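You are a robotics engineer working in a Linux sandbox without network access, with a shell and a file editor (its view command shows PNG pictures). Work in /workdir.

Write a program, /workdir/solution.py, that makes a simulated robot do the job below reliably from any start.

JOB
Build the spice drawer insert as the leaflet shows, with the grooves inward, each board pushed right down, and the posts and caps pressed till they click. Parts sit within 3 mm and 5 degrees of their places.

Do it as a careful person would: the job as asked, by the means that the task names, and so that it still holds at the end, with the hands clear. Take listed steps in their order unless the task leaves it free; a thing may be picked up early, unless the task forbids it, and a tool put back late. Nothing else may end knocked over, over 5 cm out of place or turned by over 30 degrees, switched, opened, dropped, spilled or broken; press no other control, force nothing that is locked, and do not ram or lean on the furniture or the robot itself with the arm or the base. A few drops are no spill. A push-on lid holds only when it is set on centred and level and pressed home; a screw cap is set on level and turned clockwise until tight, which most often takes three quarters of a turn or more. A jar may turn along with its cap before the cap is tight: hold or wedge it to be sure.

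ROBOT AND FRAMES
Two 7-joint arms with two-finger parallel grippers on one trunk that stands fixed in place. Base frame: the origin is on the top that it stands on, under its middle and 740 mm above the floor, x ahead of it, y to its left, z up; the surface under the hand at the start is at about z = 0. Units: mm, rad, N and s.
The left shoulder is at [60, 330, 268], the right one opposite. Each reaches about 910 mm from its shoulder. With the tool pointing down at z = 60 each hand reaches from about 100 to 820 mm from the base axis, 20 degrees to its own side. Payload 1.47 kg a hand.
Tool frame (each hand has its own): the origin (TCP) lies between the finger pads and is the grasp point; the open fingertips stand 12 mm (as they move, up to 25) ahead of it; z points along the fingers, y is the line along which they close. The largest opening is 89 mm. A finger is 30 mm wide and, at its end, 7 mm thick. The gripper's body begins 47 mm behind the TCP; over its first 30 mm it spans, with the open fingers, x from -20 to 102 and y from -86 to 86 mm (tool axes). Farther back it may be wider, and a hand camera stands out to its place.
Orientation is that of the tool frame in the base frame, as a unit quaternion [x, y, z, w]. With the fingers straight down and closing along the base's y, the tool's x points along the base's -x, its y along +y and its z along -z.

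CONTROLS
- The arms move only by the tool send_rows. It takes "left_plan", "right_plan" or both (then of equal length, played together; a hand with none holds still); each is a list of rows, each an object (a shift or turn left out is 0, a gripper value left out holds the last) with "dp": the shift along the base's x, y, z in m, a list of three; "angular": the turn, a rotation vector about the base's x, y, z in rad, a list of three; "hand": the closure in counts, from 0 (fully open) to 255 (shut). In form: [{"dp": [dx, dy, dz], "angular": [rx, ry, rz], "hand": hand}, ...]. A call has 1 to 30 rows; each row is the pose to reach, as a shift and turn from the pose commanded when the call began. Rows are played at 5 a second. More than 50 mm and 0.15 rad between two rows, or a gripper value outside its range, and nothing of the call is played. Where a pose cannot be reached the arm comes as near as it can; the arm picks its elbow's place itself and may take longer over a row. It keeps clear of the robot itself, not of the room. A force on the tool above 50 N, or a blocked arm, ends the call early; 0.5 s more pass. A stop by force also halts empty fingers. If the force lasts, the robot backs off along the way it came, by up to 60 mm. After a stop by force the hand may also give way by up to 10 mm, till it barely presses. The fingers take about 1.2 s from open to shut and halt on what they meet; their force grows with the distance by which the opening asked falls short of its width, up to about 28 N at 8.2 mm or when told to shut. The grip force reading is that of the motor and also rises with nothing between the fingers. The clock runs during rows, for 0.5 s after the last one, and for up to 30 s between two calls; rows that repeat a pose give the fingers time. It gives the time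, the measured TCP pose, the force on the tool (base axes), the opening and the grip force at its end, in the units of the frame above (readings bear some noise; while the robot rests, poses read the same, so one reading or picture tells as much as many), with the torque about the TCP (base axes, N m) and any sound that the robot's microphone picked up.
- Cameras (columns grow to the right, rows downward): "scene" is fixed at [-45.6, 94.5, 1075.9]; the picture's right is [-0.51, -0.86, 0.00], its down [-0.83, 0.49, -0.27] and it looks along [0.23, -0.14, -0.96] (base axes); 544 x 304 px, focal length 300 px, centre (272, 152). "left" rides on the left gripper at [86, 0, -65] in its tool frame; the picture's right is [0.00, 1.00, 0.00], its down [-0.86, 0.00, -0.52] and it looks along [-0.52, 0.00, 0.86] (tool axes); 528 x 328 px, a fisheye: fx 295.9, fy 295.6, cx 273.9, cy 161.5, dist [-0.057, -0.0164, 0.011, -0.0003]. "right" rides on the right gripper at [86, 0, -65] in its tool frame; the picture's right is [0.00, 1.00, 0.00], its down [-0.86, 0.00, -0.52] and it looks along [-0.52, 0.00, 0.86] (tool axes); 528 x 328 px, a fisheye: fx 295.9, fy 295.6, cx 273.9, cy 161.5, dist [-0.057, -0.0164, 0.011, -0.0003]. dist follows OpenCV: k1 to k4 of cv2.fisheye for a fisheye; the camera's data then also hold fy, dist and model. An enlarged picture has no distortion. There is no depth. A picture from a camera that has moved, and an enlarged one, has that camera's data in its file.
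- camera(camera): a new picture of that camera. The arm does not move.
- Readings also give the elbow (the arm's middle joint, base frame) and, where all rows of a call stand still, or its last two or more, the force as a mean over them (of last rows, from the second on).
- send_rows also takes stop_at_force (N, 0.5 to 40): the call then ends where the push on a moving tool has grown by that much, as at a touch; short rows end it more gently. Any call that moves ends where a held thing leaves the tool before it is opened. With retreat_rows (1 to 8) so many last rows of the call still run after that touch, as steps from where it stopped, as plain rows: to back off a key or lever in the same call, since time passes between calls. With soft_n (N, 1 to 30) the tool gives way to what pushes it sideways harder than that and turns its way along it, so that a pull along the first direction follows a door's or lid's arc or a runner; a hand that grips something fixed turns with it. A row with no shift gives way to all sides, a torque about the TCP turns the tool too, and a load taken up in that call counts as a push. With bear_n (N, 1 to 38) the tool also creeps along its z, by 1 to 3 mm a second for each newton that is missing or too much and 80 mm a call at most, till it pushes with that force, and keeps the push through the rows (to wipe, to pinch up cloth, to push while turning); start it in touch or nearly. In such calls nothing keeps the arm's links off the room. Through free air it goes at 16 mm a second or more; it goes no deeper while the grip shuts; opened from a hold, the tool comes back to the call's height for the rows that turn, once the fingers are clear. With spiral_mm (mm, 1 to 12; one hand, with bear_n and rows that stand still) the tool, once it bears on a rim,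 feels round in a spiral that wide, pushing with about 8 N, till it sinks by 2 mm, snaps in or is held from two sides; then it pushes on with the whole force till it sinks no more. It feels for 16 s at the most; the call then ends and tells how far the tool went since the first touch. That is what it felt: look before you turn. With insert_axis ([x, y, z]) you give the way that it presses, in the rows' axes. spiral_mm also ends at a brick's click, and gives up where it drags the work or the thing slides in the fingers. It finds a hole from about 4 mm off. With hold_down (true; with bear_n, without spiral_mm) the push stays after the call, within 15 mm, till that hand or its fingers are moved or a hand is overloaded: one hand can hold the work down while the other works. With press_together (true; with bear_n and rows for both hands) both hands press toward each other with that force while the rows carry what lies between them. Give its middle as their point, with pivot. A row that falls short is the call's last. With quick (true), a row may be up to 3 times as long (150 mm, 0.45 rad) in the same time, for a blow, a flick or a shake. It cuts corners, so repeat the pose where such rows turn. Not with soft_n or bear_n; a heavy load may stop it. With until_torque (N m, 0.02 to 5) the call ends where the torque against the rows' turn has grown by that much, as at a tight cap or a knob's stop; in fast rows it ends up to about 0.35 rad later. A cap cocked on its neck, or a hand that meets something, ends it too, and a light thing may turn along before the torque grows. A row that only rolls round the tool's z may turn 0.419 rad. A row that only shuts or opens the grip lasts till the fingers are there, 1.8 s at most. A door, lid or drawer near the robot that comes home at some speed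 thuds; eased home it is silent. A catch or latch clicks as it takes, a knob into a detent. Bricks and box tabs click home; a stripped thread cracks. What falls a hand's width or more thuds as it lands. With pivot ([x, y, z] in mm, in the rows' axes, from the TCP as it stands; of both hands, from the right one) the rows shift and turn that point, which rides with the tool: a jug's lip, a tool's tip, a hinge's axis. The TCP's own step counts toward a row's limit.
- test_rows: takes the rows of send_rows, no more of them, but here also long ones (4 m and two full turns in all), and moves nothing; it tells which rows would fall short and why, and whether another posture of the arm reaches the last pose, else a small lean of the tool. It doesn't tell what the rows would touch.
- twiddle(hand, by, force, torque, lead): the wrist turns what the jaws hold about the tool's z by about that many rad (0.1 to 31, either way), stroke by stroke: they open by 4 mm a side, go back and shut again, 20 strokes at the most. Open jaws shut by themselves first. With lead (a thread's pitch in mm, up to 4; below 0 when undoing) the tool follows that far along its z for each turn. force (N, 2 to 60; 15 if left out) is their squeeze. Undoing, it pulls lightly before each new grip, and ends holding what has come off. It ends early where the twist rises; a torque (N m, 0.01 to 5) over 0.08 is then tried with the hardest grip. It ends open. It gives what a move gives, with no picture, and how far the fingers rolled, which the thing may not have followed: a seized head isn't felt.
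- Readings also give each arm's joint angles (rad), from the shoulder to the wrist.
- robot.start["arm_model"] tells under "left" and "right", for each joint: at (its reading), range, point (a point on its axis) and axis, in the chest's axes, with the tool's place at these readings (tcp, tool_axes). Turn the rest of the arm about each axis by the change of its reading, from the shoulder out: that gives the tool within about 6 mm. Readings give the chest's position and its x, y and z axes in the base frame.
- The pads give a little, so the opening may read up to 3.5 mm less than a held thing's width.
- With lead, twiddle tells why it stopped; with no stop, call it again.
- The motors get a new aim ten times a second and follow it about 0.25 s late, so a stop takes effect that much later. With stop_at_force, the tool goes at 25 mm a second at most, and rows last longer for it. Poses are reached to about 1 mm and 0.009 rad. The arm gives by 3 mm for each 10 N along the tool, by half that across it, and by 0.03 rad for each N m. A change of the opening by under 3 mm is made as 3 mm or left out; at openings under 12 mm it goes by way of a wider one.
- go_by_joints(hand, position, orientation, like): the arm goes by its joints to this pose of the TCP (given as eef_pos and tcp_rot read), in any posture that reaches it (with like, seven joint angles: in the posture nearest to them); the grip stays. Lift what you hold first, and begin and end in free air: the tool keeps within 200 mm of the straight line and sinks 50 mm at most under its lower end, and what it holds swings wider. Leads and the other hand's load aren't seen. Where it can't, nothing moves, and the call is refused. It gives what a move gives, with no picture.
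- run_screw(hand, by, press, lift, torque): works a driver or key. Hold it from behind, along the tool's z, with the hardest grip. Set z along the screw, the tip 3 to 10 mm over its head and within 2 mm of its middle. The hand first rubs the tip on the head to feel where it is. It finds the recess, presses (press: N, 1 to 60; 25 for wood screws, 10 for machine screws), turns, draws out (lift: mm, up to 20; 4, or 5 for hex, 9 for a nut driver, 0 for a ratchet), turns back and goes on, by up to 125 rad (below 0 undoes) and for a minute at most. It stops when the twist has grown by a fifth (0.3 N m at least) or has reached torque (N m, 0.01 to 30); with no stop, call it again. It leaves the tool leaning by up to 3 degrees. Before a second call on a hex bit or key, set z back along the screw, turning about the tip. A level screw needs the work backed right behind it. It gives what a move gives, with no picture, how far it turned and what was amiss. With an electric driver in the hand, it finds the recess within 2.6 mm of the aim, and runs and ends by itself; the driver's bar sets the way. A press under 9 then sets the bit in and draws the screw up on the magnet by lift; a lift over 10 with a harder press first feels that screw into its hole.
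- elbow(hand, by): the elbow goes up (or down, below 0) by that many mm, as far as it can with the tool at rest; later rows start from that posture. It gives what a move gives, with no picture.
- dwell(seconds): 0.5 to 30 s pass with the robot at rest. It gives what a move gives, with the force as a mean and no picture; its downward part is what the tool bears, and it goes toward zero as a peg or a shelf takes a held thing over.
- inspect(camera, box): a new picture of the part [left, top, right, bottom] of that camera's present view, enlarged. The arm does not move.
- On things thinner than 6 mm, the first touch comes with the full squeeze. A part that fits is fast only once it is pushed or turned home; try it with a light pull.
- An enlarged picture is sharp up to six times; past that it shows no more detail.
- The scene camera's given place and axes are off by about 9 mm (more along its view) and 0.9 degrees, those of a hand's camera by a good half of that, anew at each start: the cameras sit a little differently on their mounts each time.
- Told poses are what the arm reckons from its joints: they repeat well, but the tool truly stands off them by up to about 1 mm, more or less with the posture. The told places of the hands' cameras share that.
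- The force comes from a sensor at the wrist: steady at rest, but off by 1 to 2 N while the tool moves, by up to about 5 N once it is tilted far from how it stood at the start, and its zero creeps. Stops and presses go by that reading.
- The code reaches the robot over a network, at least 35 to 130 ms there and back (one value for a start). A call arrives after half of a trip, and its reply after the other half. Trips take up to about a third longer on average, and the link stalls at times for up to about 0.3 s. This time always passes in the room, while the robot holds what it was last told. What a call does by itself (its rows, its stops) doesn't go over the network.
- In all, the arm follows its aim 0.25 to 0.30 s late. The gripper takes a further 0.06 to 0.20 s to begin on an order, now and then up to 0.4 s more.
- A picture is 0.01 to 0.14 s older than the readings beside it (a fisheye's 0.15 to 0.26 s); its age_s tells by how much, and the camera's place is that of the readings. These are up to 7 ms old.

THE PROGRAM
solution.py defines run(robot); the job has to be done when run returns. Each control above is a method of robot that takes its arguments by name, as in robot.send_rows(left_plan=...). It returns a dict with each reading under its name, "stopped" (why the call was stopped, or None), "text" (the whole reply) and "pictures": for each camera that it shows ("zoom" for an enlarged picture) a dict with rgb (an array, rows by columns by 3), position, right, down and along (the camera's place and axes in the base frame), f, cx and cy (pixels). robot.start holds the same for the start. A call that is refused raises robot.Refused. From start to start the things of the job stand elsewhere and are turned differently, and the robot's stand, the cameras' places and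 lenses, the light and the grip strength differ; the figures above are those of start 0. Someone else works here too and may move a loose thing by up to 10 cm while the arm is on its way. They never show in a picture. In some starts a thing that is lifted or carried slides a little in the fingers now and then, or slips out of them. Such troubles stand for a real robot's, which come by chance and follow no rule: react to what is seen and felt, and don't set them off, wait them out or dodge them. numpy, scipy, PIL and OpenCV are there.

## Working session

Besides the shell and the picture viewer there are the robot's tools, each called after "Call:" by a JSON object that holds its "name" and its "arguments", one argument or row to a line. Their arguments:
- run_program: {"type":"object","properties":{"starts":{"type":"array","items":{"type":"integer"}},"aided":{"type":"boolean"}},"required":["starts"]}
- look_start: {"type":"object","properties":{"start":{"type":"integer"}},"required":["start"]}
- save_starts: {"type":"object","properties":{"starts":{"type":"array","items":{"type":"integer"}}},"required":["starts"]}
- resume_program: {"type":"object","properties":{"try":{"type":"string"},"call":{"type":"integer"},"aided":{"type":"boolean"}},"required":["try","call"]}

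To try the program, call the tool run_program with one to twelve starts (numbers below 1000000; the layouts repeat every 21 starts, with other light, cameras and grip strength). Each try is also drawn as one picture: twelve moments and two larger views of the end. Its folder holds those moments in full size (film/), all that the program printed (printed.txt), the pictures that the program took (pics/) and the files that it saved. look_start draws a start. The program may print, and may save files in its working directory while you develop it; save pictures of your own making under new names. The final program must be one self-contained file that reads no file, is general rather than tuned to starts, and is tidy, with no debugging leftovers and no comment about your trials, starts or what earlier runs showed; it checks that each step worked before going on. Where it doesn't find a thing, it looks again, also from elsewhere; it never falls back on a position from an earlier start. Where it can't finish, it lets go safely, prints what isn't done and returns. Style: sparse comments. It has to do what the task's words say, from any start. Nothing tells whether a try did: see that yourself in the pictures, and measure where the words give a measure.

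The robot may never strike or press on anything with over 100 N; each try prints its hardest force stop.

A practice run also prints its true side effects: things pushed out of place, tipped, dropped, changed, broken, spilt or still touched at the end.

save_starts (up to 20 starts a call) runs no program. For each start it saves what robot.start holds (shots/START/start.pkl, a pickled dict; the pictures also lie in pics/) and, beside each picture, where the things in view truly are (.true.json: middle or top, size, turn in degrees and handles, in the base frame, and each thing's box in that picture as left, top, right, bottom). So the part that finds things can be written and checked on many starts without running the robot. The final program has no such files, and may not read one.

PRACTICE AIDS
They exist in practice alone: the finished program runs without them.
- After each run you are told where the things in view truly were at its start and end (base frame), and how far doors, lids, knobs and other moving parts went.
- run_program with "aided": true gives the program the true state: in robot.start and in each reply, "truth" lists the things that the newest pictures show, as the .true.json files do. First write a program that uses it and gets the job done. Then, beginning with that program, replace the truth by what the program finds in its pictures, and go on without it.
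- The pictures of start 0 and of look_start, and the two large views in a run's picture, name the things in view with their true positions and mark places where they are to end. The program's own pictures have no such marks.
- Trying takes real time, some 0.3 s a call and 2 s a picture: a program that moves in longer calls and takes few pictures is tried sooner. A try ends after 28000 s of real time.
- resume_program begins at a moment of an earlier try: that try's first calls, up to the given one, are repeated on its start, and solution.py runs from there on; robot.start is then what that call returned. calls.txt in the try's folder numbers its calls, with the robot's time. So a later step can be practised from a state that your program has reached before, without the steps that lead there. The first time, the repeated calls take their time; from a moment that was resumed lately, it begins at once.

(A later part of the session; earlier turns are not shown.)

View /workdir/tmp/s.png

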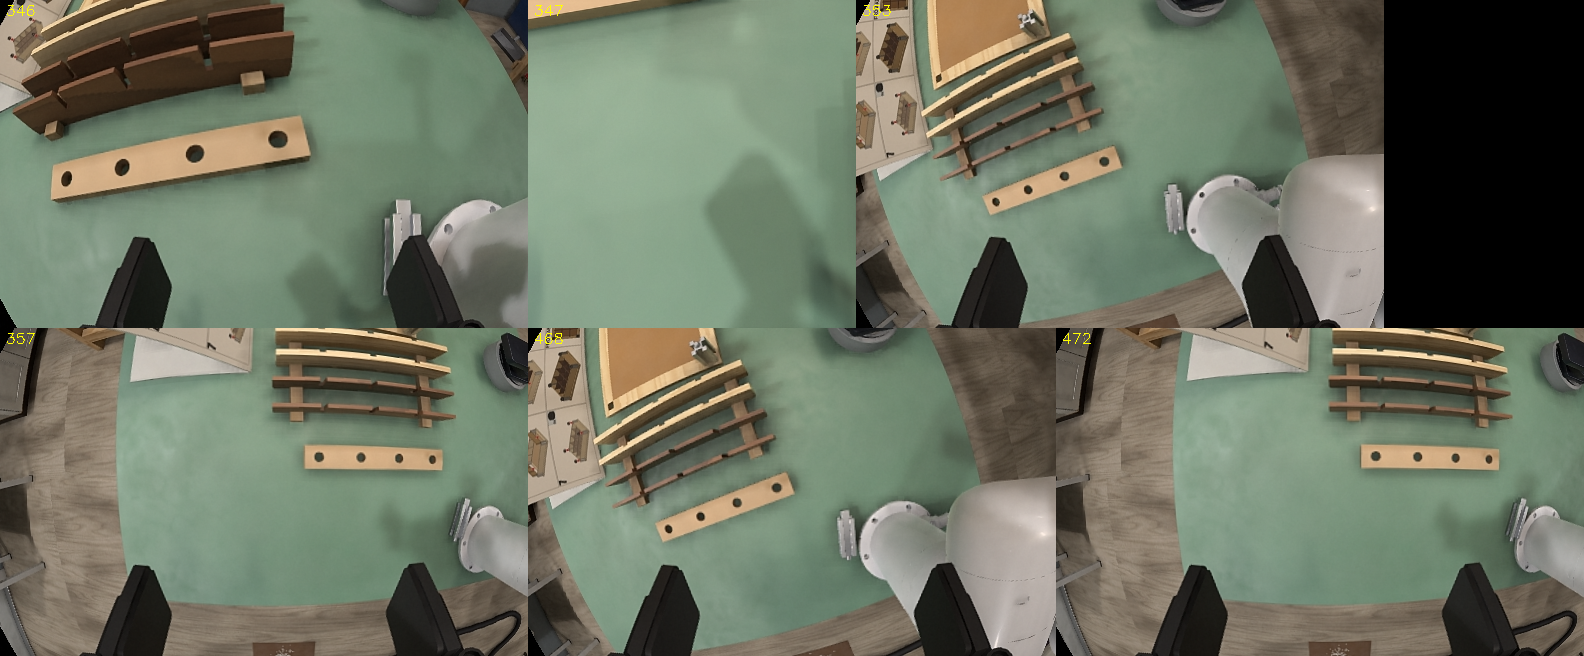

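```bash
cd /workdir && wc -l src/*.py && cat src/a_core.py src/d_arm.py
```

```text
   219 src/a_core.py
   263 src/b_see.py
   226 src/c_parts.py
   203 src/c_stray.py
   175 src/d_arm.py
    87 src/e_room.py
   872 src/f_job.py
  2045 total
"""Builds the spice drawer insert: posts, sides, dividers and caps, in the leaflet's order."""
import collections
import contextlib
import copy
import functools
import itertools

import cv2
import numpy as np
from scipy.ndimage import gaussian_filter1d
from scipy.spatial.transform import Rotation

DOWN = np.diag([-1.0, 1.0, -1.0])
LENS = np.array([[0.0, -0.8561, -0.5168, 86.2], [1.0, 0.0, 0.0, 0.0],
                 [0.0, -0.5168, 0.8561, -64.6], [0.0, 0.0, 0.0, 1.0]])
MOUNT_PRIOR = (0.5, 0.5, 0.5, 0.25, 0.25, 0.25)
TIP = 25.3
TABLE = (-70, 650, -770, 405)


class Trouble(Exception):
    """A step did not go as planned."""


class Short(Trouble):
    """An arm could not follow its path."""


class Lost(Trouble):
    """A part is not where it was last seen."""


class Stuck(Lost):
    """No part of a kind can be taken."""


# ---------------------------------------------------------------- geometry

def rot(axis, deg):
    return Rotation.from_euler(axis, deg, degrees=True).as_matrix()


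def frame(p=(0, 0, 0), R=None):
    T = np.eye(4)
    T[:3, 3] = p
    if R is not None:
        T[:3, :3] = R
    return T


def flat(x, y, yaw=0.0, z=0.0):
    return frame((x, y, z), rot('z', yaw))


def inv(T):
    return frame(-T[:3, :3].T @ T[:3, 3], T[:3, :3].T)


def apply(T, P):
    return np.asarray(P, float) @ T[:3, :3].T + T[:3, 3]


def moved(T, dx=0.0, dy=0.0, dz=0.0):
    return frame((dx, dy, dz)) @ T


def at_height(T, z):
    return moved(T, dz=z - T[2, 3])


def twist(v):
    """Frame from a shift in mm and a rotation vector in mrad."""
    return frame(v[:3], Rotation.from_rotvec(np.asarray(v[3:6]) / 1000).as_matrix())


def gap(A, B):
    """Shift and rotation vector that take A to B."""
    return B[:3, 3] - A[:3, 3], Rotation.from_matrix(B[:3, :3] @ A[:3, :3].T).as_rotvec()


def near(A, B, mm, deg):
    d, w = gap(A, B)
    return norm(d) <= mm and norm(w) <= np.radians(deg)


def blend(A, B, t):
    d, w = gap(A, B)
    return frame(A[:3, 3] + t * d, Rotation.from_rotvec(t * w).as_matrix() @ A[:3, :3])


def nudged(T, v):
    """T shifted by v[:3] and turned about its own origin by the rotation vector v[3:]."""
    return frame(T[:3, 3] + v[:3], Rotation.from_rotvec(v[3:]).as_matrix() @ T[:3, :3])


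def fill(path, step, turn):
    """Poses along a path, after its first one, at most a step and a turn apart."""
    poses = []
    for A, B in zip(path, path[1:]):
        d, w = gap(A, B)
        n = int(np.ceil(max(norm(d) / step, norm(w) / turn) - 1e-6))
        poses += [blend(A, B, k / n) for k in range(1, n + 1)]
    return poses


def thinned(path, n):
    return [path[k] for k in np.unique(np.linspace(0, len(path) - 1, n).round().astype(int))]


def norm(v):
    return np.linalg.norm(v, axis=-1)


def wrap(deg, period=360.0):
    return (deg + period / 2) % period - period / 2


def yaw_of(T):
    return np.degrees(np.arctan2(T[1, 0], T[0, 0]))


def wrist(yaw, lean=0.0, roll=0.0):
    """Tool axes; a positive lean raises the camera's side, and without a roll the jaws close level."""
    return Rotation.from_euler('ZYX', (yaw, lean, roll), degrees=True).as_matrix() @ DOWN


def wrist_angles(T):
    R = T[:3, :3] @ DOWN
    yaw = np.degrees(np.arctan2(-R[0, 1], R[1, 1]) if abs(R[2, 1]) < abs(R[2, 0]) else np.arctan2(R[1, 0], R[0, 0]))
    R = rot('z', -yaw) @ R
    return np.r_[yaw, np.degrees(np.arctan2(-R[(2, 1), (0, 2)], R[(0, 1), (0, 1)]))]


def eye_pose(eye, yaw, lean):
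    R = wrist(yaw, lean)
    return frame(np.asarray(eye, float) - R @ LENS[:3, 3], R)


def view_pose(point, dist, yaw, lean, above=6.0):
    """Tool pose from which the point shows a little above the picture's middle."""
    R = wrist(yaw, lean)
    a = np.radians(above)
    return frame(np.asarray(point, float) - R @ apply(LENS, (0, -dist * np.sin(a), dist * np.cos(a))), R)


def within(T, P, a, b):
    q = apply(inv(T), P)
    return (np.abs(q[..., 0]) < a) & (np.abs(q[..., 1]) < b)


def box(lo, hi):
    lo, hi = np.array(lo, float), np.array(hi, float)
    return frame((lo + hi) / 2), np.abs(hi - lo) / 2


def posed(T, boxes):
    return [(T @ B, half) for B, half in boxes]


def skin(boxes, step):
    """Points on the faces of the boxes."""
    points = []
    for T, half in boxes:
        P = np.stack(np.meshgrid(*(np.linspace(-h, h, int(2 * h / step) + 2) for h in half)), -1).reshape(-1, 3)
        points.append(apply(T, P[(np.abs(P) > half - 1e-6).any(1)]))
    return np.concatenate(points)


def inside(P, boxes, grow=0.0):
    """Which points lie in one of the boxes."""
    out = np.zeros(P.shape[:-1], bool)
    for T, half in boxes:
        out |= (np.abs(apply(inv(T), P)) < half + grow).all(-1)
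    return out


def hidden(eye, P, boxes, grow=0.0):
    """Which points lie behind one of the boxes as seen from the eye."""
    out = np.zeros(P.shape[:-1], bool)
    for T, half in boxes:
        o = (eye - T[:3, 3]) @ T[:3, :3]
        d = (P - eye) @ T[:3, :3]
        d = np.where(np.abs(d) < 1e-9, 1e-9, d)
        a, b = (-half - grow - o) / d, (half + grow - o) / d
        near, far = np.minimum(a, b).max(-1), np.maximum(a, b).min(-1)
        out |= (near < far) & (far > 0) & (near < 1)
    return out


def tip_reach(width):
    return float(np.interp(width, [0, 25, 47, 68, 89], [24.6, TIP, 23.6, 19.2, 12.3]))


def finger_boxes(width):
    tip, y, boxes = tip_reach(width), width / 2, []
    for s in (1, -1):
        boxes += [box((-16.5, s * y, tip - 42), (16.5, s * (y + 7), tip)),
                  box((-8, s * y, tip - 42), (8, s * (y + 13), tip - 11)),
                  box((-17, s * y, tip - 62), (17, s * (y + 19), tip - 36)),
                  box((-17, s * y, tip - 95), (17, s * min(y + 53, 87), tip - 58))]
    return boxes


def hand_boxes(width):
    """The fingers, the gripper, its camera and the wrist."""
    return finger_boxes(width) + [box((-30, -56, -62), (30, 56, -35)), box((-41, -56, -152), (41, 56, -60)),
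                                  box((-60, -25, -118), (-30, 25, -73)), box((38, -30, -125), (116, 30, -62)),
                                  box((60, -30, -62), (104, 30, -44)), box((-46, -46, -292), (46, 46, -150))]


@functools.lru_cache
def hand_points(width):
    boxes = hand_boxes(width)
    return np.r_[skin(boxes[:8], 7), skin(boxes[8:-1], 10), skin(boxes[-1:], 16)]


RING = np.array([rot('z', a) @ ((76, 0, -247) + rot('y', b) @ (52, 0, 0)) for a in range(0, 360, 8) for b in range(0, 360, 20)])


# ---------------------------------------------------------------- arms

class Arm:
    """One arm: keeps track of the commanded pose and turns paths into rows."""

    def __init__(self, robot, name):
        self.robot, self.name = robot, name
        self.side = 1 if name == 'left' else -1
        self.shoulder = np.add(robot.start['chest position'], robot.start['arm_model'][name]['point'][0])
        self.camera = Camera()
        self.offset, self.looks = np.zeros(6), 0
        self.load, self.parked, self.clicked = None, False, False
        self.read(robot.start)
        self.aim = self.pose

    def read(self, reply):
        key = self.name + '_'
        self.reading = frame(reply[key + 'eef_pos'], Rotation.from_quat(reply[key + 'tcp_rot']).as_matrix())
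        self.pose = nudged(self.reading, self.offset)
        self.force = np.array(reply[key + 'ft_force'], float)
        self.torque = np.array(reply[key + 'wrist_torque'], float)
        self.width = float(reply[key + 'grip_width'])
        self.joints = np.array(reply[key + 'joint angles'], float)
        self.elbow = np.array(reply[key + 'elbow'], float)
        snap, pop = (reply['text'].partition('heard')[2].rfind(sound) for sound in ('snap', 'pop'))
        self.clicked = self.clicked if snap == pop else snap > pop
        self.resting = False

    def rows(self, poses, hand=None):
        rows = []
        for T in poses:
            d, w = gap(self.aim, T)
            rows.append({'dp': (d / 1000).tolist(), 'angular': w.tolist()})
            if hand is not None:
                rows[-1]['hand'] = round(float(np.clip((88.7 - hand) / 0.3495, 0, 255)))
        return {self.name + '_plan': rows}

    def send(self, poses, hand=None, **options):
        """Plays one call; returns whether it ended at a touch that was asked for."""
        try:
            reply = self.robot.send_rows(**self.rows(poses, hand), **options)
        except self.robot.Refused as why:
            raise Trouble(f'a move was refused: {why}') from None
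        self.read(reply)
        stop = reply['stopped'] or ''
        short = 'out of reach' in reply['text']
        self.aim = self.pose if stop or short or options.keys() & {'bear_n', 'soft_n'} else poses[-1]
        if self.load and ('left the tool' in stop or self.width < self.load.kind.width / 3):
            name, self.load = self.load.kind.name, None
            raise Lost(f'a {name} slipped out of the fingers')
        if 'left the tool' in stop:
            return self.follow(poses[-1:], 14, hand=hand)
        if short:
            raise Short(f'the {self.name} arm fell short')
        if stop and 'as much as was asked' not in stop:
            raise Trouble(stop)
        return bool(stop)

    def follow(self, path, step=36.0, turn=0.14, hand=None, **options):
        """Moves along straight lines through the poses; True where a touch ended it."""
        poses = fill([self.aim] + list(path), step, turn) or [self.aim]
        for chunk in np.array_split(np.arange(len(poses)), -(-len(poses) // 22)):
            if self.send([poses[k] for k in chunk], hand, **options):
                return True
        d, w = gap(self.aim, self.pose)
        if norm(self.force) < 3:
            self.aim = blend(self.aim, self.pose, 1.0 if norm(d) > 2.5 or norm(w) > 0.02 else 0.25)
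        return False

    def reaches(self, path, hand=None):
        """True if the arm can follow the path, False if it cannot take its last pose at all, else None."""
        try:
            text = self.robot.test_rows(**self.rows(path, hand))['text']
        except self.robot.Refused:
            return None
        return True if 'every row is in reach' in text else False if 'no clear posture' in text else None

    def points(self, T, opening):
        """Points on the hand and on the ring where the forearm may end: on the shoulder's side, unless the tool leans far."""
        inward = np.cross(np.cross((0, 0, 1), apply(T, (0, 0, -247)) - self.shoulder), T[:3, 2]) @ T[:3, :3]
        ring = RING[(RING[:, :2] @ inward[:2] > -10 * norm(inward)) | (RING @ T[2, :3] < 247 * -T[2, 2] - 75)]
        return apply(T, np.r_[hand_points(round(opening)), ring])

    def rise(self, height):
        with contextlib.suppress(Short):
            self.follow([moved(self.aim, dz=height)], 14)

    def open_to(self, width):
        self.send([self.aim], hand=width)

    def shut(self, **options):
        self.send([self.aim] * (8 if options else 1), hand=-1, **options)

    def jump(self, T, like):
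        """Goes by the joints to a pose in free air, in the posture nearest to the given one."""
        try:
            reply = self.robot.go_by_joints(hand=self.name, position=T[:3, 3].tolist(), like=list(like),
                                            orientation=Rotation.from_matrix(T[:3, :3]).as_quat().tolist())
        except self.robot.Refused:
            return False
        self.read(reply)
        self.aim = self.pose
        return not reply['stopped']

    def rest(self):
        if not self.resting:
            self.read(self.robot.dwell(seconds=0.5))
            self.resting = True

    def look(self):
        """A picture at rest; it also ties the arm's readings to the frame in which the cameras are told."""
        self.rest()
        view = View(self.robot.camera(camera=self.name)['pictures'][self.name], self.camera, self.width)
        self.looks += 1
        change = (np.concatenate(gap(self.reading, view.tool)) - self.offset) / min(self.looks, 6)
        self.offset = self.offset + change
        self.pose, self.aim = view.tool, nudged(self.aim, change)
        return view

    def zoom(self, view, P, margin=8):
        """An enlarged picture of the part of the view that holds the points, or None."""
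        uv = view.px(P)
        uv = uv[view.inside(uv, -margin)]
        if not len(uv):
            return None
        half = min(max(np.ptp(uv, axis=0).max() / 2 + margin, 36), 160)
        mid = np.clip((uv.min(0) + uv.max(0)) / 2, half, view.size - 1 - half)
        reply = self.robot.inspect(camera=self.name, box=[int(v) for v in (*(mid - half), *(mid + half))])
        return View(reply['pictures']['zoom'], self.camera, self.width)

    def bearing(self, T):
        """How far the wrist is turned from where the camera faces the shoulder, which is the end of its range."""
        x, y = T[:2, 3] - self.shoulder[:2]
        return (wrist_angles(T)[0] - np.degrees(np.arctan2(y, x))) % 360

    def swing(self, A, B, delay=0.0):
        """Poses from A to B that keep off the arm's column and turn the wrist the way that its range allows.

        The delay is the share of the way, at each end, on which the tool doesn't turn.
        """
        angles, turn = wrist_angles(A), wrist_angles(B) - wrist_angles(A)
        (x0, y0), (x1, y1) = A[:2, 3] - self.shoulder[:2], B[:2, 3] - self.shoulder[:2]
        turn[0] = self.bearing(B) - self.bearing(A) + wrap(np.degrees(np.arctan2(y1, x1) - np.arctan2(y0, x0)))
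        n = int(max(np.abs(turn).max() / 7 / (1 - 2 * delay), norm(B[:3, 3] - A[:3, 3]) / 30)) + 1
        poses = []
        for t in np.arange(1, n) / n:
            s = np.clip((t - delay) / (1 - 2 * delay), 0, 1)
            T = frame(blend(A, B, t)[:3, 3], wrist(*(angles + s * turn)))
            poses.append(self.outward(T, min(250, self.radius(A) + 10 * n * t, self.radius(B) + 10 * n * (1 - t))))
        return [A] + poses + [B]

    def radius(self, T):
        """How far the nearer of fingertips and wrist is from the column."""
        return norm(apply(T, ((0, 0, TIP), (0, 0, -247)))[:, :2] - self.shoulder[:2]).min()

    def outward(self, T, radius):
        out = apply(T, (0, 0, -100))[:2] - self.shoulder[:2]
        return moved(T, *(out / norm(out) * max(0, radius - self.radius(T))))

    def strain(self, T):
        """A cost for how awkward the pose is; infinite where it is plainly out of reach."""
        out = apply(T, (0, 0, -247)) - self.shoulder
        twisted = abs(self.bearing(T) - 180)
        if norm(out) > 725 or norm(out[:2]) < 130 or twisted > 168:
            return np.inf
        return 0.5 * (twisted / 90) ** 3 + max(0, norm(out) - 620) / 25 + max(0, 260 - norm(out[:2])) / 40

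    def wound(self):
        return bool((np.abs(self.joints[:5:2]) > (2.4, 1.75, 1.75)).any())

    def lift_elbow(self):
        if self.elbow[2] < 400:
            self.read(self.robot.elbow(hand=self.name, by=300))
```

```bash
cd /workdir && sed -n 1,520p src/f_job.py
```

```text
# ---------------------------------------------------------------- the bench

OPEN, SAG, HOVER = 89, 12, 60
POSTURE = (0, -0.4, 0, 2.0, 0, 1.5, -1.57)
SURVEY = {'right': [((310, -180, 440), -90, 24), ((335, 75, 370), -90, 24), ((300, -445, 350), -90, 24),
                    ((440, -510, 400), -100, 8), ((140, -590, 400), -160, 24)],
          'left': [((150, 160, 420), 70, 24), ((440, 190, 420), 90, 24)]}
CALIBRATION = {'right': [((70, -90, 300), -60, 30), ((-60, -10, 290), -25, 0), ((0, 130, 300), -90, 0),
                         ((0, 80, 230), -100, 35), ((110, 0, 260), -175, 0), ((60, 20, 210), -100, 35)],
               'left': [((-40, 110, 300), 20, 20), ((0, 60, 240), 90, 35), ((-20, 130, 300), -90, 0),
                        ((90, 20, 280), 170, 10)]}
RING_VIEWS = (-60, 50), (-60, 0), (0, 0), (60, 0), (60, 50), (0, 45)
HAUNTS = (340, -470), (360, 130), (230, 250)


class Bench:
    """Knows where things are, and moves the hands among them."""

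    def __init__(self, robot):
        self.arms = self.left, self.right = Arm(robot, 'left'), Arm(robot, 'right')
        self.ground = ground_heights(self.arms)
        self.base, self.loose, self.fitted = None, [], []

    def busy(self):
        return next((arm for arm in self.arms if arm.load), None)

    def boxes(self, base=None, but=None):
        base = self.base if base is None else base
        return [b for things, T in ((self.loose, np.eye(4)), (self.fitted, base)) for thing in things if thing is not but for b in thing.boxes(T)]

    def solids(self, but=None):
        return [] if self.base is None else self.boxes(but=but) + posed(self.base, BASE_BODY)

    def relief(self, but=None):
        return Relief(self.ground, self.solids(but))

    def go(self, arm, T, hand=None):
        """Takes a hand, with what it holds, over everything to the pose."""
        self.park(self.arms[arm is self.left])
        if not self.travel(arm, T, hand):
            self.home(arm)
            if not self.travel(arm, T, hand):
                raise Trouble('there is no clear way')

    def above(self, arm, T, height, hand, least):
        """Takes a hand over the pose: to the height and opening that are wished, or else to those that were tested."""
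        self.park(self.arms[arm is self.left])
        if not self.travel(arm, moved(T, dz=height), hand):
            self.go(arm, moved(T, dz=HOVER), least)

    def travel(self, arm, T, hand=None, relief=None):
        path = self.way(arm, T, max(arm.width, hand or 0), arm.load, relief or self.relief())
        if not path:
            return False
        arm.parked = False
        try:
            arm.follow(path, hand=hand)
        except Short:
            return False
        arm.lift_elbow()
        return True

    def way(self, arm, T, opening, load, relief, lead=(), then=()):
        """A clear path to the pose that the arm can follow, between a lead and a sequel if they are given, or None."""
        A = lead[-1] if lead else arm.aim
        load = skin(load.boxes(), 6) if load else np.zeros((0, 3))
        wide = [at_height(arm.outward(Q, 340), max(Q[2, 3], 200)) for Q in (A, T)]
        for via, delay in (([], 0), (wide, 0), ([], 0.3), (wide, 0.4)):
            poses = [Q for a, b in zip([A] + via, via + [T]) for Q in arm.swing(a, b, delay)]
            path = relief.over(poses, [np.r_[arm.points(Q, opening), apply(moved(Q, dz=-SAG), load)] for Q in poses])
            if path:
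                verdict = arm.reaches([*lead, *thinned(path, 30 - len(lead) - len(then)), *then], opening)
                if verdict is not None:
                    return path if verdict else None
        return None

    def approach(self, arm, T, opening, load, relief, lead=()):
        """A few poses that lead over to the pose, down to it and up again, or None if the arm has no leeway there."""
        inward = (arm.shoulder - T[:3, 3]) * (1, 1, 0)
        then = [moved(T, *(4 * inward / norm(inward) - (0, 0, 2))), moved(T, dz=HOVER)]
        path = self.way(arm, then[-1], opening, load, relief, lead, then)
        return path and thinned(path, 10) + then

    def home(self, arm):
        """Takes the arm to its usual posture, high above the table."""
        T = frame((330, 330 * arm.side, 360), wrist(90 * arm.side))
        if not self.travel(arm, T):
            arm.rise(360 - arm.aim[2, 3])
        arm.parked = False
        arm.jump(T, POSTURE)

    def park(self, arm):
        if not arm.parked:
            T = frame((290, 510 * arm.side, 330), wrist(130 * arm.side))
            if not self.travel(arm, T) or arm.wound():
                self.home(arm)
                self.travel(arm, T)
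            arm.parked = True

    def wake(self):
        for arm in self.arms:
            x, y, _ = arm.pose[:3, 3]
            arm.follow([frame((min(x, 380), y, 370), arm.pose[:3, :3])], 45, hand=OPEN)
        for arm in self.arms:
            arm.jump(frame((330, 330 * arm.side, 350), wrist(90 * arm.side)), POSTURE)

    def visit(self, arm, T, relief):
        """Takes the hand to the pose if it can be there."""
        hand = None if arm.load else OPEN
        return arm.strain(T) + relief.crowding(arm.points(T, OPEN)) < np.inf and self.travel(arm, T, hand, relief)

    def tour(self, arm, poses, insist=False):
        """Pictures from those of the poses that the arm can take, if it is to insist also by way of its home."""
        views, relief = [], self.relief()
        self.park(self.arms[arm is self.left])
        if arm.wound():
            self.home(arm)
        for T in poses:
            there = self.visit(arm, T, relief)
            if insist and not there:
                self.home(arm)
                there = self.visit(arm, T, relief)
            if there:
                views.append(arm.look())
            else:
                log('skipped view', T[:3, 3], relief.crowding(arm.points(T, OPEN)))
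        return views

    def survey(self, turn):
        return [view for arm in (self.left, self.right) for view in self.tour(
            arm, [eye_pose(eye, yaw + turn, lean) for eye, yaw, lean in SURVEY[arm.name]], True)]

    def get_to_know(self, turn):
        """Finds the base, learns how the cameras sit, maps the table and finds the parts."""
        views = self.survey(turn)
        self.base = next((T for T in map(spot_base, views[2:] + views[:2]) if T is not None), None)
        if self.base is None:
            raise Lost('the base was not found')
        self.ground, self.loose = ground_heights(self.arms, views, self.base), []
        for arm in (self.left, self.right):
            poses = [eye_pose(self.base[:3, 3] + offset, yaw, lean) for offset, yaw, lean in CALIBRATION[arm.name]]
            more = self.tour(arm, poses)
            base, share = fit(more, BASE_EDGES, self.base, (0, 1, 2, 5), (14, 11, 8, 5, 3, 2, 1.2, 1.2), camera=arm.camera)
            log('cal', arm.name, len(more), base[:3, 3], round(yaw_of(base), 2), round(share, 2), arm.camera.mount)
            if share < 0.85 or len(more) < 3:
                arm.camera.mount = np.zeros(6)
                raise Lost('the base did not show clearly')
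            self.base = base
        self.ground = ground_heights(self.arms, views, self.base)
        self.note(views, BOARDS)
        log('loose', sorted(collections.Counter(t.kind.name + t.kind.__class__.__name__[0] for t in self.loose).items()))

    def ring(self, point, turn):
        """Pictures of a place from several sides."""
        arm = self.left if point[1] > 60 else self.right
        yaw = np.degrees(np.arctan2(*(arm.shoulder[:2] - point)[::-1])) + turn
        return self.tour(arm, [view_pose((*point, 30), 310, yaw + side, lean) for side, lean in RING_VIEWS])

    def missing(self):
        wanted = collections.Counter(kind.name for kind, _ in STEPS[len(self.fitted):])
        return wanted - collections.Counter(thing.kind.name for thing in self.loose)

    def take_stock(self, turn):
        """Looks over the table again for the base and the loose parts, and for missing ones first where the hand was."""
        places = [arm.pose[:2, 3] for arm in self.arms if not arm.parked] + [self.base[:2, 3], *HAUNTS]
        views = self.survey(turn)
        self.find_base(views)
        if self.busy():
            return
        self.loose = [thing for thing in self.loose if thing.kind in BOARDS]
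        self.note(views)
        for place in places:
            if not self.missing():
                break
            log('missing', dict(self.missing()), place)
            views += self.ring(place, turn)
            self.note(views)
            while self.seek(views):
                self.note(views)
        log('loose', sorted(collections.Counter(t.kind.name + t.kind.__class__.__name__[0] for t in self.loose).items()))

    def seek(self, views):
        """Looks for a missing board in any attitude; True if one was found."""
        boards = [board for board in BOARDS if board.name in self.missing()]
        if not boards:
            return False
        traces = [Traces(view, self.solids()) for view in views]
        edges = spot_edges(traces, self.relief())
        found = [(*Slab(board).spot(traces, edges), board) for board in boards]
        found += [(0.4, thing.pose, thing.kind) for view in views[::-1]
                  for thing in spot_boards(view, self.base, self.solids(), [board for board in boards if board.grooves])]
        rating, T, board = max(found, key=lambda f: f[0])
        if rating > 0.34:
            P = skin(posed(T, board.body), 6)
            sunk = self.base[2, 3] * within(self.base, P, 146, 106) - P[:, 2]
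            self.loose.append(astray(board, moved(T, dz=np.clip(sunk.max(), 0, 4))))
            log('found', board.name, round(rating, 2), (T @ board.body[0][0])[:3, 3], round(yaw_of(T)), 'tilt', round(np.degrees(np.arccos(T[2, 2]))), data=_state(self))
        return rating > 0.34

    def find_base(self, views):
        views = [view for view in views if view.camera is self.right.camera]
        guesses, found = [self.base] + [T for T in map(spot_base, views) if T is not None], []
        for T in guesses:
            T = at_height(T, self.base[2, 3]) @ flat(0, 0, 180 * (abs(wrap(yaw_of(T) - yaw_of(self.base))) > 90))
            for reaches in ((12, 8, 5), (5, 3, 2, 1.2)):
                T, share = fit(views, BASE_EDGES, T, LEVEL, reaches, self.boxes(T))
            found.append((share, T))
            if share > 0.85:
                break
        share, T = max(found, key=lambda f: f[0])
        log('base', gap(self.base, T)[0], round(yaw_of(T) - yaw_of(self.base), 1), [round(f[0], 2) for f in found])
        if share < 0.6:
            raise Lost('the base was not found')
        self.base = T

    def floor(self, kind, T):
        """The height of what a post or cap rests on there."""
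        if within(self.base, T[:3, 3], 150, 110):
            return self.base[2, 3]
        return 1.0 if kind is STANDING and self.ground_at(T, 16) > 0 else 0.0

    def ground_at(self, T, reach):
        (x, y), n = np.round((T[:2, 3] - ROOM[::2]) / 2).astype(int), reach // 2
        return self.ground[y - n:y + n + 1, x - n:x + n + 1].max()

    def note(self, views, boards=()):
        """Lists the loose posts and caps anew, and upright boards of the given kinds."""
        self.loose, found = [thing for thing in self.loose if not isinstance(thing.kind, Small)], []
        known = [b for thing in self.fitted for b in thing.boxes(self.base)]
        for view in views:
            found += [(2 + thing.kind.length / 1000 - norm(thing.pose[:2, 3] - view.eye[:2]) / 10000, thing)
                      for thing in spot_boards(view, self.base, known, boards)]
            if view.smalls is None:
                view.smalls = [(score, kind, T) for kind in (LYING, STANDING, CAP) for score, T in kind.spot(view, view.area)]
            found += [(score - norm(T[:2, 3] - view.eye[:2]) / 1000, Thing(kind, at_height(T, self.floor(kind, T))))
                      for score, kind, T in view.smalls if not hidden(view.eye, apply(T, (0, 0, kind.top)), known, 3)]
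        for _, thing in sorted(found, key=lambda f: -f[0]):
            P = skin([(B, half * 0.7) for B, half in thing.boxes()], 8)
            if ((thing.kind not in BOARDS or thing.kind.name in self.missing()) and self.ground_at(thing.pose, 8) <= 20
                    and not inside(P, self.boxes(), 3).any()):
                self.loose.append(thing)

    def track(self, arm, view):
        """Measures the base anew, if enough of it is in view; False where it is not in its place."""
        blockers = self.boxes() + (arm.load.boxes(view.tool) if arm.load else [])
        if len(find_edges(view, BASE_EDGES, self.base, 1, blockers)[0]) < 30:
            log('track: not in view')
            return True
        base, share = fit([view], BASE_EDGES, self.base, LEVEL, (6, 3, 1.5, 1), blockers)
        log('track', gap(self.base, base)[0], round(yaw_of(base) - yaw_of(self.base), 2), round(share, 2))
        if share > 0.45:
            self.base = base
        return share > 0.45

    def examine(self, arm, thing):
        """The pose of a part that is about where it is listed, or None."""
        view, kind, T = arm.look(), thing.kind, thing.pose
        if isinstance(kind, Fallen):
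            return kind.measure(view, T, self.solids(but=thing))
        if kind in BOARDS:
            seen = kind.measure(view, T)
            return kind.spot(view, T) if seen is None else seen
        zoom = arm.zoom(view, kind.corners(T, 8))
        if zoom is None:
            return None
        turns = tuple(yaw_of(T) + np.arange(-12, 13, 4)) if kind is not CAP else (yaw_of(T),)
        starts = [Q for _, Q in kind.spot(zoom, around(T, 65), T[2, 3], 1, 1.0, turns) if norm(gap(T, Q)[0]) < 12]
        seen = next((Q for Q in (kind.measure(zoom, Q) for Q in starts + [T]) if Q is not None), None)
        log('examine', kind.name, len(starts), None if seen is None else (gap(T, seen)[0], round(wrap(yaw_of(seen) - yaw_of(T)), 1)), data=(kind.__class__.__name__, T, seen))
        return seen


# ---------------------------------------------------------------- a board into its grooves

RIM, STRIDE = 55.5, 2.4
ALONG, ACROSS, SKEW, DEPTH, DIP = np.eye(5)


class Entry:
    """Feels a tipped board into its grooves, one end after the other.

    A state tells where the first end's lower corner is (along, across, below the rim) and how the other one differs.
    """

    def __init__(self, arm, goal):
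        self.arm, self.size = arm, np.array([arm.load.kind.length / 2, 0, -arm.load.kind.height])
        self.state = -12 * (DEPTH + DIP)
        for yaw in (0, 180):
            self.held = arm.load.pose @ flat(0, 0, yaw)
            self.seat = goal @ self.held
            if arm.reaches([self.tool(self.state), self.tool(6 * DEPTH - 12 * DIP)]):
                break
        self.move(self.state)
        self.force, self.torque = arm.force, arm.torque

    def tool(self, state):
        along, across, skew, depth, dip = state
        R = Rotation.from_rotvec((0, -dip / 2 / self.size[0], -skew / 2 / self.size[0])).as_matrix()
        return self.seat @ frame(self.size + (along, across, RIM - depth), R) @ frame(-self.size) @ inv(self.held)

    def move(self, *states):
        self.state = states[-1]
        self.arm.send([self.tool(state) for state in states + states[-1:]])

    def bears(self, end):
        """The upward force on the first (1) or the other (-1) end."""
        other = self.held[:3, 3] + self.held[:3, :3] @ (self.size * (-end, 1, 1))
        moment = self.arm.torque - self.torque - np.cross(self.arm.pose[:3, :3] @ other / 1000, self.arm.force - self.force)
        return -end * moment @ self.seat[:3, 1] * 500 / self.size[0]

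    def probe(self, end, aside, down, strides):
        """Lowers an end by so many strides, trying further places to the sides as long as it comes to rest."""
        for shift in (0, 1, -2, 3, -4, 5, -6, 7, -8):
            if shift:
                lifted = self.state - 6 * down
                self.move(lifted, lifted + shift * aside, lifted + shift * aside, self.state + shift * aside)
            while self.bears(end) < 1.3:
                if strides == 0:
                    log('probe', end, self.state)
                    return True
                self.move(self.state + STRIDE * down)
                strides -= 1
            log('rests', end, self.state, round(self.bears(end), 1), round(self.bears(-end), 1))
            strides = max(strides, 1)
        return False

    def abut(self):
        """Slides the first end up to its groove's floor and eases it off again."""
        while (self.force - self.arm.force) @ self.seat[:3, 0] < 1.5:
            if self.state @ ALONG > 5.5:
                raise Trouble('a board found no groove')
            self.move(self.state + 1.2 * ALONG)
        log('abut', self.state, (self.force - self.arm.force) @ self.seat[:3, :3])
        self.move(self.state - (1.2 if self.arm.load.kind.grooves else 2.4) * ALONG)

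    def run(self):
        """Gives the tool's goal once both ends are in."""
        along = -1.2
        for _ in range(3):
            self.move(self.state - 12 * DEPTH, along * ALONG - 12 * (DEPTH + DIP), along * ALONG - 6 * DEPTH - 12 * DIP)
            if not self.probe(1, ACROSS, DEPTH, 5):
                along -= 2.4
                continue
            if self.bears(-1) > 1.3:
                break
            self.abut()
            if self.probe(-1, SKEW, DIP, 5):
                return self.tool(self.state * (ALONG + ACROSS + SKEW) + RIM * DEPTH)
            along = self.state @ ALONG + 2
        raise Trouble('a board did not enter its grooves')


# ---------------------------------------------------------------- the job

STEPS = ([(STANDING, flat(x, y, 0, -11)) for x, y in SOCKETS]
         + [(LONG_SIDE, flat(0, y, 180 * (y > 0), 55)) for y in (95, -95)]
         + [(SHORT_SIDE, flat(x, 0, 90 * np.sign(x), 55)) for x in (135, -135)]
         + [(LONG_DIVIDER, flat(0, y, 0, 50)) for y in (31.7, -31.7)]
         + [(SHORT_DIVIDER, flat(x, 0, 90, 50)) for x in (0, 67.5, -67.5)]
         + [(CAP, flat(x, y, 0, 56)) for x, y in SOCKETS])

TURNS = (0, 0, 0, 20, -20, 10, -10, 0, 15, -15)
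RUBS = list(itertools.product((1.2, 2.2, 3.4, 4.6), (0, 180)))

Choice = collections.namedtuple('Choice', 'cost tool part tag')


class Job(Bench):
    """Takes the parts to their seats, one by one."""

    def __init__(self, robot):
        super().__init__(robot)
        self.tried, self.ready, self.settled = collections.Counter(), False, np.eye(4)

    def ranked(self, arm, relief, items, grip, opening):
        """The items, (cost, pose of the part, tag), at which the hand fits, the cheapest first."""
        choices = [Choice(cost + arm.strain(T @ grip), T @ grip, T, tag) for cost, T, tag in items]
        choices = [c._replace(cost=c.cost + relief.crowding(arm.points(c.tool, opening))) for c in choices if c.cost < np.inf]
        return sorted((c for c in choices if c.cost < np.inf), key=lambda c: c.cost)

    def holds(self, arm, relief, sources, grasp):
        """The ranked ways to use the grasp on one of the sources with nothing else between the jaws."""
        between = grid((-15, 16, -grasp.opening / 2, grasp.opening / 2), 3.0, tip_reach(grasp.opening) - 4)
        return [c for c in self.ranked(arm, relief, sources, grasp.pose, grasp.opening)
                if not (isinstance(c.tag.kind, Fallen) and inside(apply(c.tool, between), self.boxes(but=c.tag)).any())]

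    @staticmethod
    def mark(arm, grasp):
        return arm.name, *np.round(grasp.pose[:3, 3] / 3)

    def plan(self, things, targets):
        """The arm, the thing and the grasp with which it is best taken to one of the targets, or None."""
        relief, kind, options, leads = self.relief(), things[0].kind, [], {}
        sources = [(thing.doubt, thing.pose @ turn, thing) for thing in things for turn in kind.turns]
        for arm, grasp in itertools.product(self.arms, kind.grasps):
            picks = self.holds(arm, relief, sources, grasp)
            cost = grasp.cost + kind.hands[arm.name] + 3 * self.tried[self.mark(arm, grasp)]
            options.append((cost, arm, grasp, picks, picks and self.ranked(arm, relief, targets, grasp.pose, grasp.width + 9)))
        for _ in range(80):
            options = [option for option in options if option[3] and option[4]]
            if not options:
                break
            _c, arm, grasp, picks, places = min(options, key=lambda o: o[0] + o[3][0].cost + o[4][0].cost)
            self.park(self.arms[arm is self.left])
            if arm.wound():
                self.home(arm)
            key = picks[0].tool.tobytes() + arm.aim.tobytes()
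            if key not in leads:
                leads[key] = self.approach(arm, picks[0].tool, grasp.opening, None, relief)
            if not leads[key]:
                del picks[0]
            elif not self.approach(arm, places[0].tool, grasp.width + 9, Thing(kind, inv(grasp.pose)), relief, leads[key]):
                del places[0]
            else:
                thing = picks[0].tag
                thing.pose = picks[0].part
                log('plan', arm.name, kind.name, _, np.round([_c, picks[0].cost, places[0].cost], 1), np.round(picks[0].tool[:2, 3]), np.round(wrist_angles(picks[0].tool)), np.round(wrist_angles(places[0].tool)))
                return arm, thing, grasp
        return None

    def choose(self, kind, targets):
        """A plan for a part of the kind, which is first dragged into the open if need be."""
        things = [thing for thing in self.loose if thing.kind is kind]
        for k in range(3 if things else 0):
            choice = self.plan(things, targets)
            if choice:
                return choice
            if k == 2 or not any(self.drag(thing) for thing in things):
                break
        raise Stuck(f'no {kind.name} can be taken')

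    def pick(self, kind, targets):
        """Lifts a part of the kind so that it can be brought to one of the targets; gives the arm."""
        if self.busy():
            return self.busy()
        for _ in range(8):
            arm, thing, grasp = self.choose(kind, targets)
            T, mark = thing.pose @ grasp.pose, self.mark(arm, grasp)
            yaw, lean, _ = wrist_angles(T)
            self.tried[mark] += 1
            if kind is not LYING or lean > 0 or not self.visit(arm, view_pose(thing.pose[:3, 3], 190, yaw, 10), self.relief()):
                self.above(arm, T, 70 if isinstance(kind, Small) else 105, OPEN, grasp.opening)
            expected, seen = thing.pose, self.examine(arm, thing)
            if seen is None:
                self.loose.remove(thing)
                raise Lost(f'a {kind.name} is not where it was')
            thing.pose, T = seen, seen @ grasp.pose
            if not near(seen, expected, 8, 12):
                self.tried[mark] -= 1
            elif self.approach(arm, T, grasp.opening, None, self.relief()):
                break
        else:
            raise Lost(f'a {kind.name} does not show clearly')
        arm.open_to(grasp.opening)
        if not near(arm.aim, T, 120, 15):
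            self.go(arm, moved(T, dz=HOVER))
        self.loose.remove(thing)
        self.grasp(arm, thing, grasp)
        self.tried[mark] -= 1
        arm.follow([moved(arm.aim, dz=30)], 8)
        return arm

    def grasp(self, arm, thing, grasp, **options):
        """Goes down on the thing and shuts the fingers on it."""
        T = thing.pose @ grasp.pose
        arm.follow([moved(T, dz=42)])
        arm.follow([T], 5, stop_at_force=6)
        if not near(arm.pose, T, 3, 2):
            raise Lost(f'the fingers met something on the way to a {thing.kind.name}')
        pose = frame((inv(arm.pose) @ T)[:3, 3]) @ inv(grasp.pose)
        arm.shut(**options)
        log('grip', thing.kind.name, round(grasp.width, 1), arm.width, (inv(arm.pose) @ T)[:3, 3], arm.force)
        if not -4.5 - grasp.slack < arm.width - grasp.width < 1.5 + grasp.slack:
            raise Lost(f'the fingers did not close on a {thing.kind.name}')
        arm.load = Thing(thing.kind, moved(pose, dy=-pose[1, 3]))

    def touch(self, arm, thing, points, depth, shift=(0, 0, 0)):
        """Takes the shut fingertips to a point on the thing, or up to a depth below it, with room for the shift.

        Gives the tool pose that has them at that point.
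        """
        others, tips = self.relief(but=thing), []
        for (k, point), yaw, lean in itertools.product(enumerate(points), range(0, 360, 15), (0, 10, -10, 20, -20)):
            T = frame(point, wrist(yaw, lean)) @ frame((14 * np.sign(lean), 0, -TIP))
            if arm.strain(T) < np.inf:
                P = arm.points(T, 0)
                tips.append((k / 2 + abs(lean) / 4 + others.crowding(P) + others.crowding(P + shift), moved(T, dz=8), T))
        goal = self.hover(arm, tips, np.eye(4), 0, 35, 0).tag
        arm.shut()
        self.lower(arm, moved(goal, dz=-depth), 4)
        return goal

    def ways_out(self, thing, headings, lengths):
        """The shifts, by their headings from the thing's own, that nothing blocks; first those after which it is best taken."""
        kind, relief, P, ways = thing.kind, self.relief(but=thing), skin(thing.boxes(), 6) + (0, 0, 2), []
        for heading, length in itertools.product(headings, lengths):
            shift = rot('z', yaw_of(thing.pose) + heading) @ (length, 0, 0)
            blocked = [(relief.depths(P + t * shift, 2) > 0).mean() for t in (0, 0.4, 0.7, 1)]
            if max(blocked) < blocked[0] + 0.03:
                poses = [(0, moved(thing.pose, *shift) @ turn, thing) for turn in kind.turns[::3]]
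                ease = min((choice.cost + grasp.cost for arm, grasp in itertools.product(self.arms, kind.grasps[::1 + len(kind.grasps) // 50])
                            for choice in self.holds(arm, relief, poses, grasp)), default=30)
                room = min(self.room(thing.pose[:3, 3] + shift, relief), 150)
                ways.append((ease - room / 10 + length / 30 + 8 * self.tried['drag', heading], heading, shift))
        return [way[1:] for way in sorted(ways, key=lambda way: way[0])]

    def drag(self, thing):
        """Moves a part with the shut fingertips to where a hand can take it more easily; False if there is no such way.

        What lies flat is pulled along under them, and a board that stands or leans is pushed by its end.
        """
        kind, (middle, half) = thing.kind, thing.boxes()[0]
        pushed = not isinstance(kind, Small) and not (isinstance(kind, Fallen) and kind.flat and kind.square)
        ways = self.ways_out(thing, (0, 180), (65,)) if pushed else self.ways_out(thing, range(0, 360, 30), (25, 60))
        arms = sorted(self.arms, key=lambda arm: abs(norm(middle[:3, 3] - arm.shoulder) - 480))
        for (heading, shift), arm in itertools.product(ways[:3] if self.tried['drag'] < 5 else [], arms):
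            if pushed:
                points = apply(middle, [((half[0] + 22) * (1 if heading else -1), 0, z) for z in (0, -8, 8, -15, 15)])
            else:
                points = apply(thing.pose, summit(kind) + [(x * half[0], y, 0) for x in (0, 0.5, -0.5) for y in (0, 4, -4)])
```

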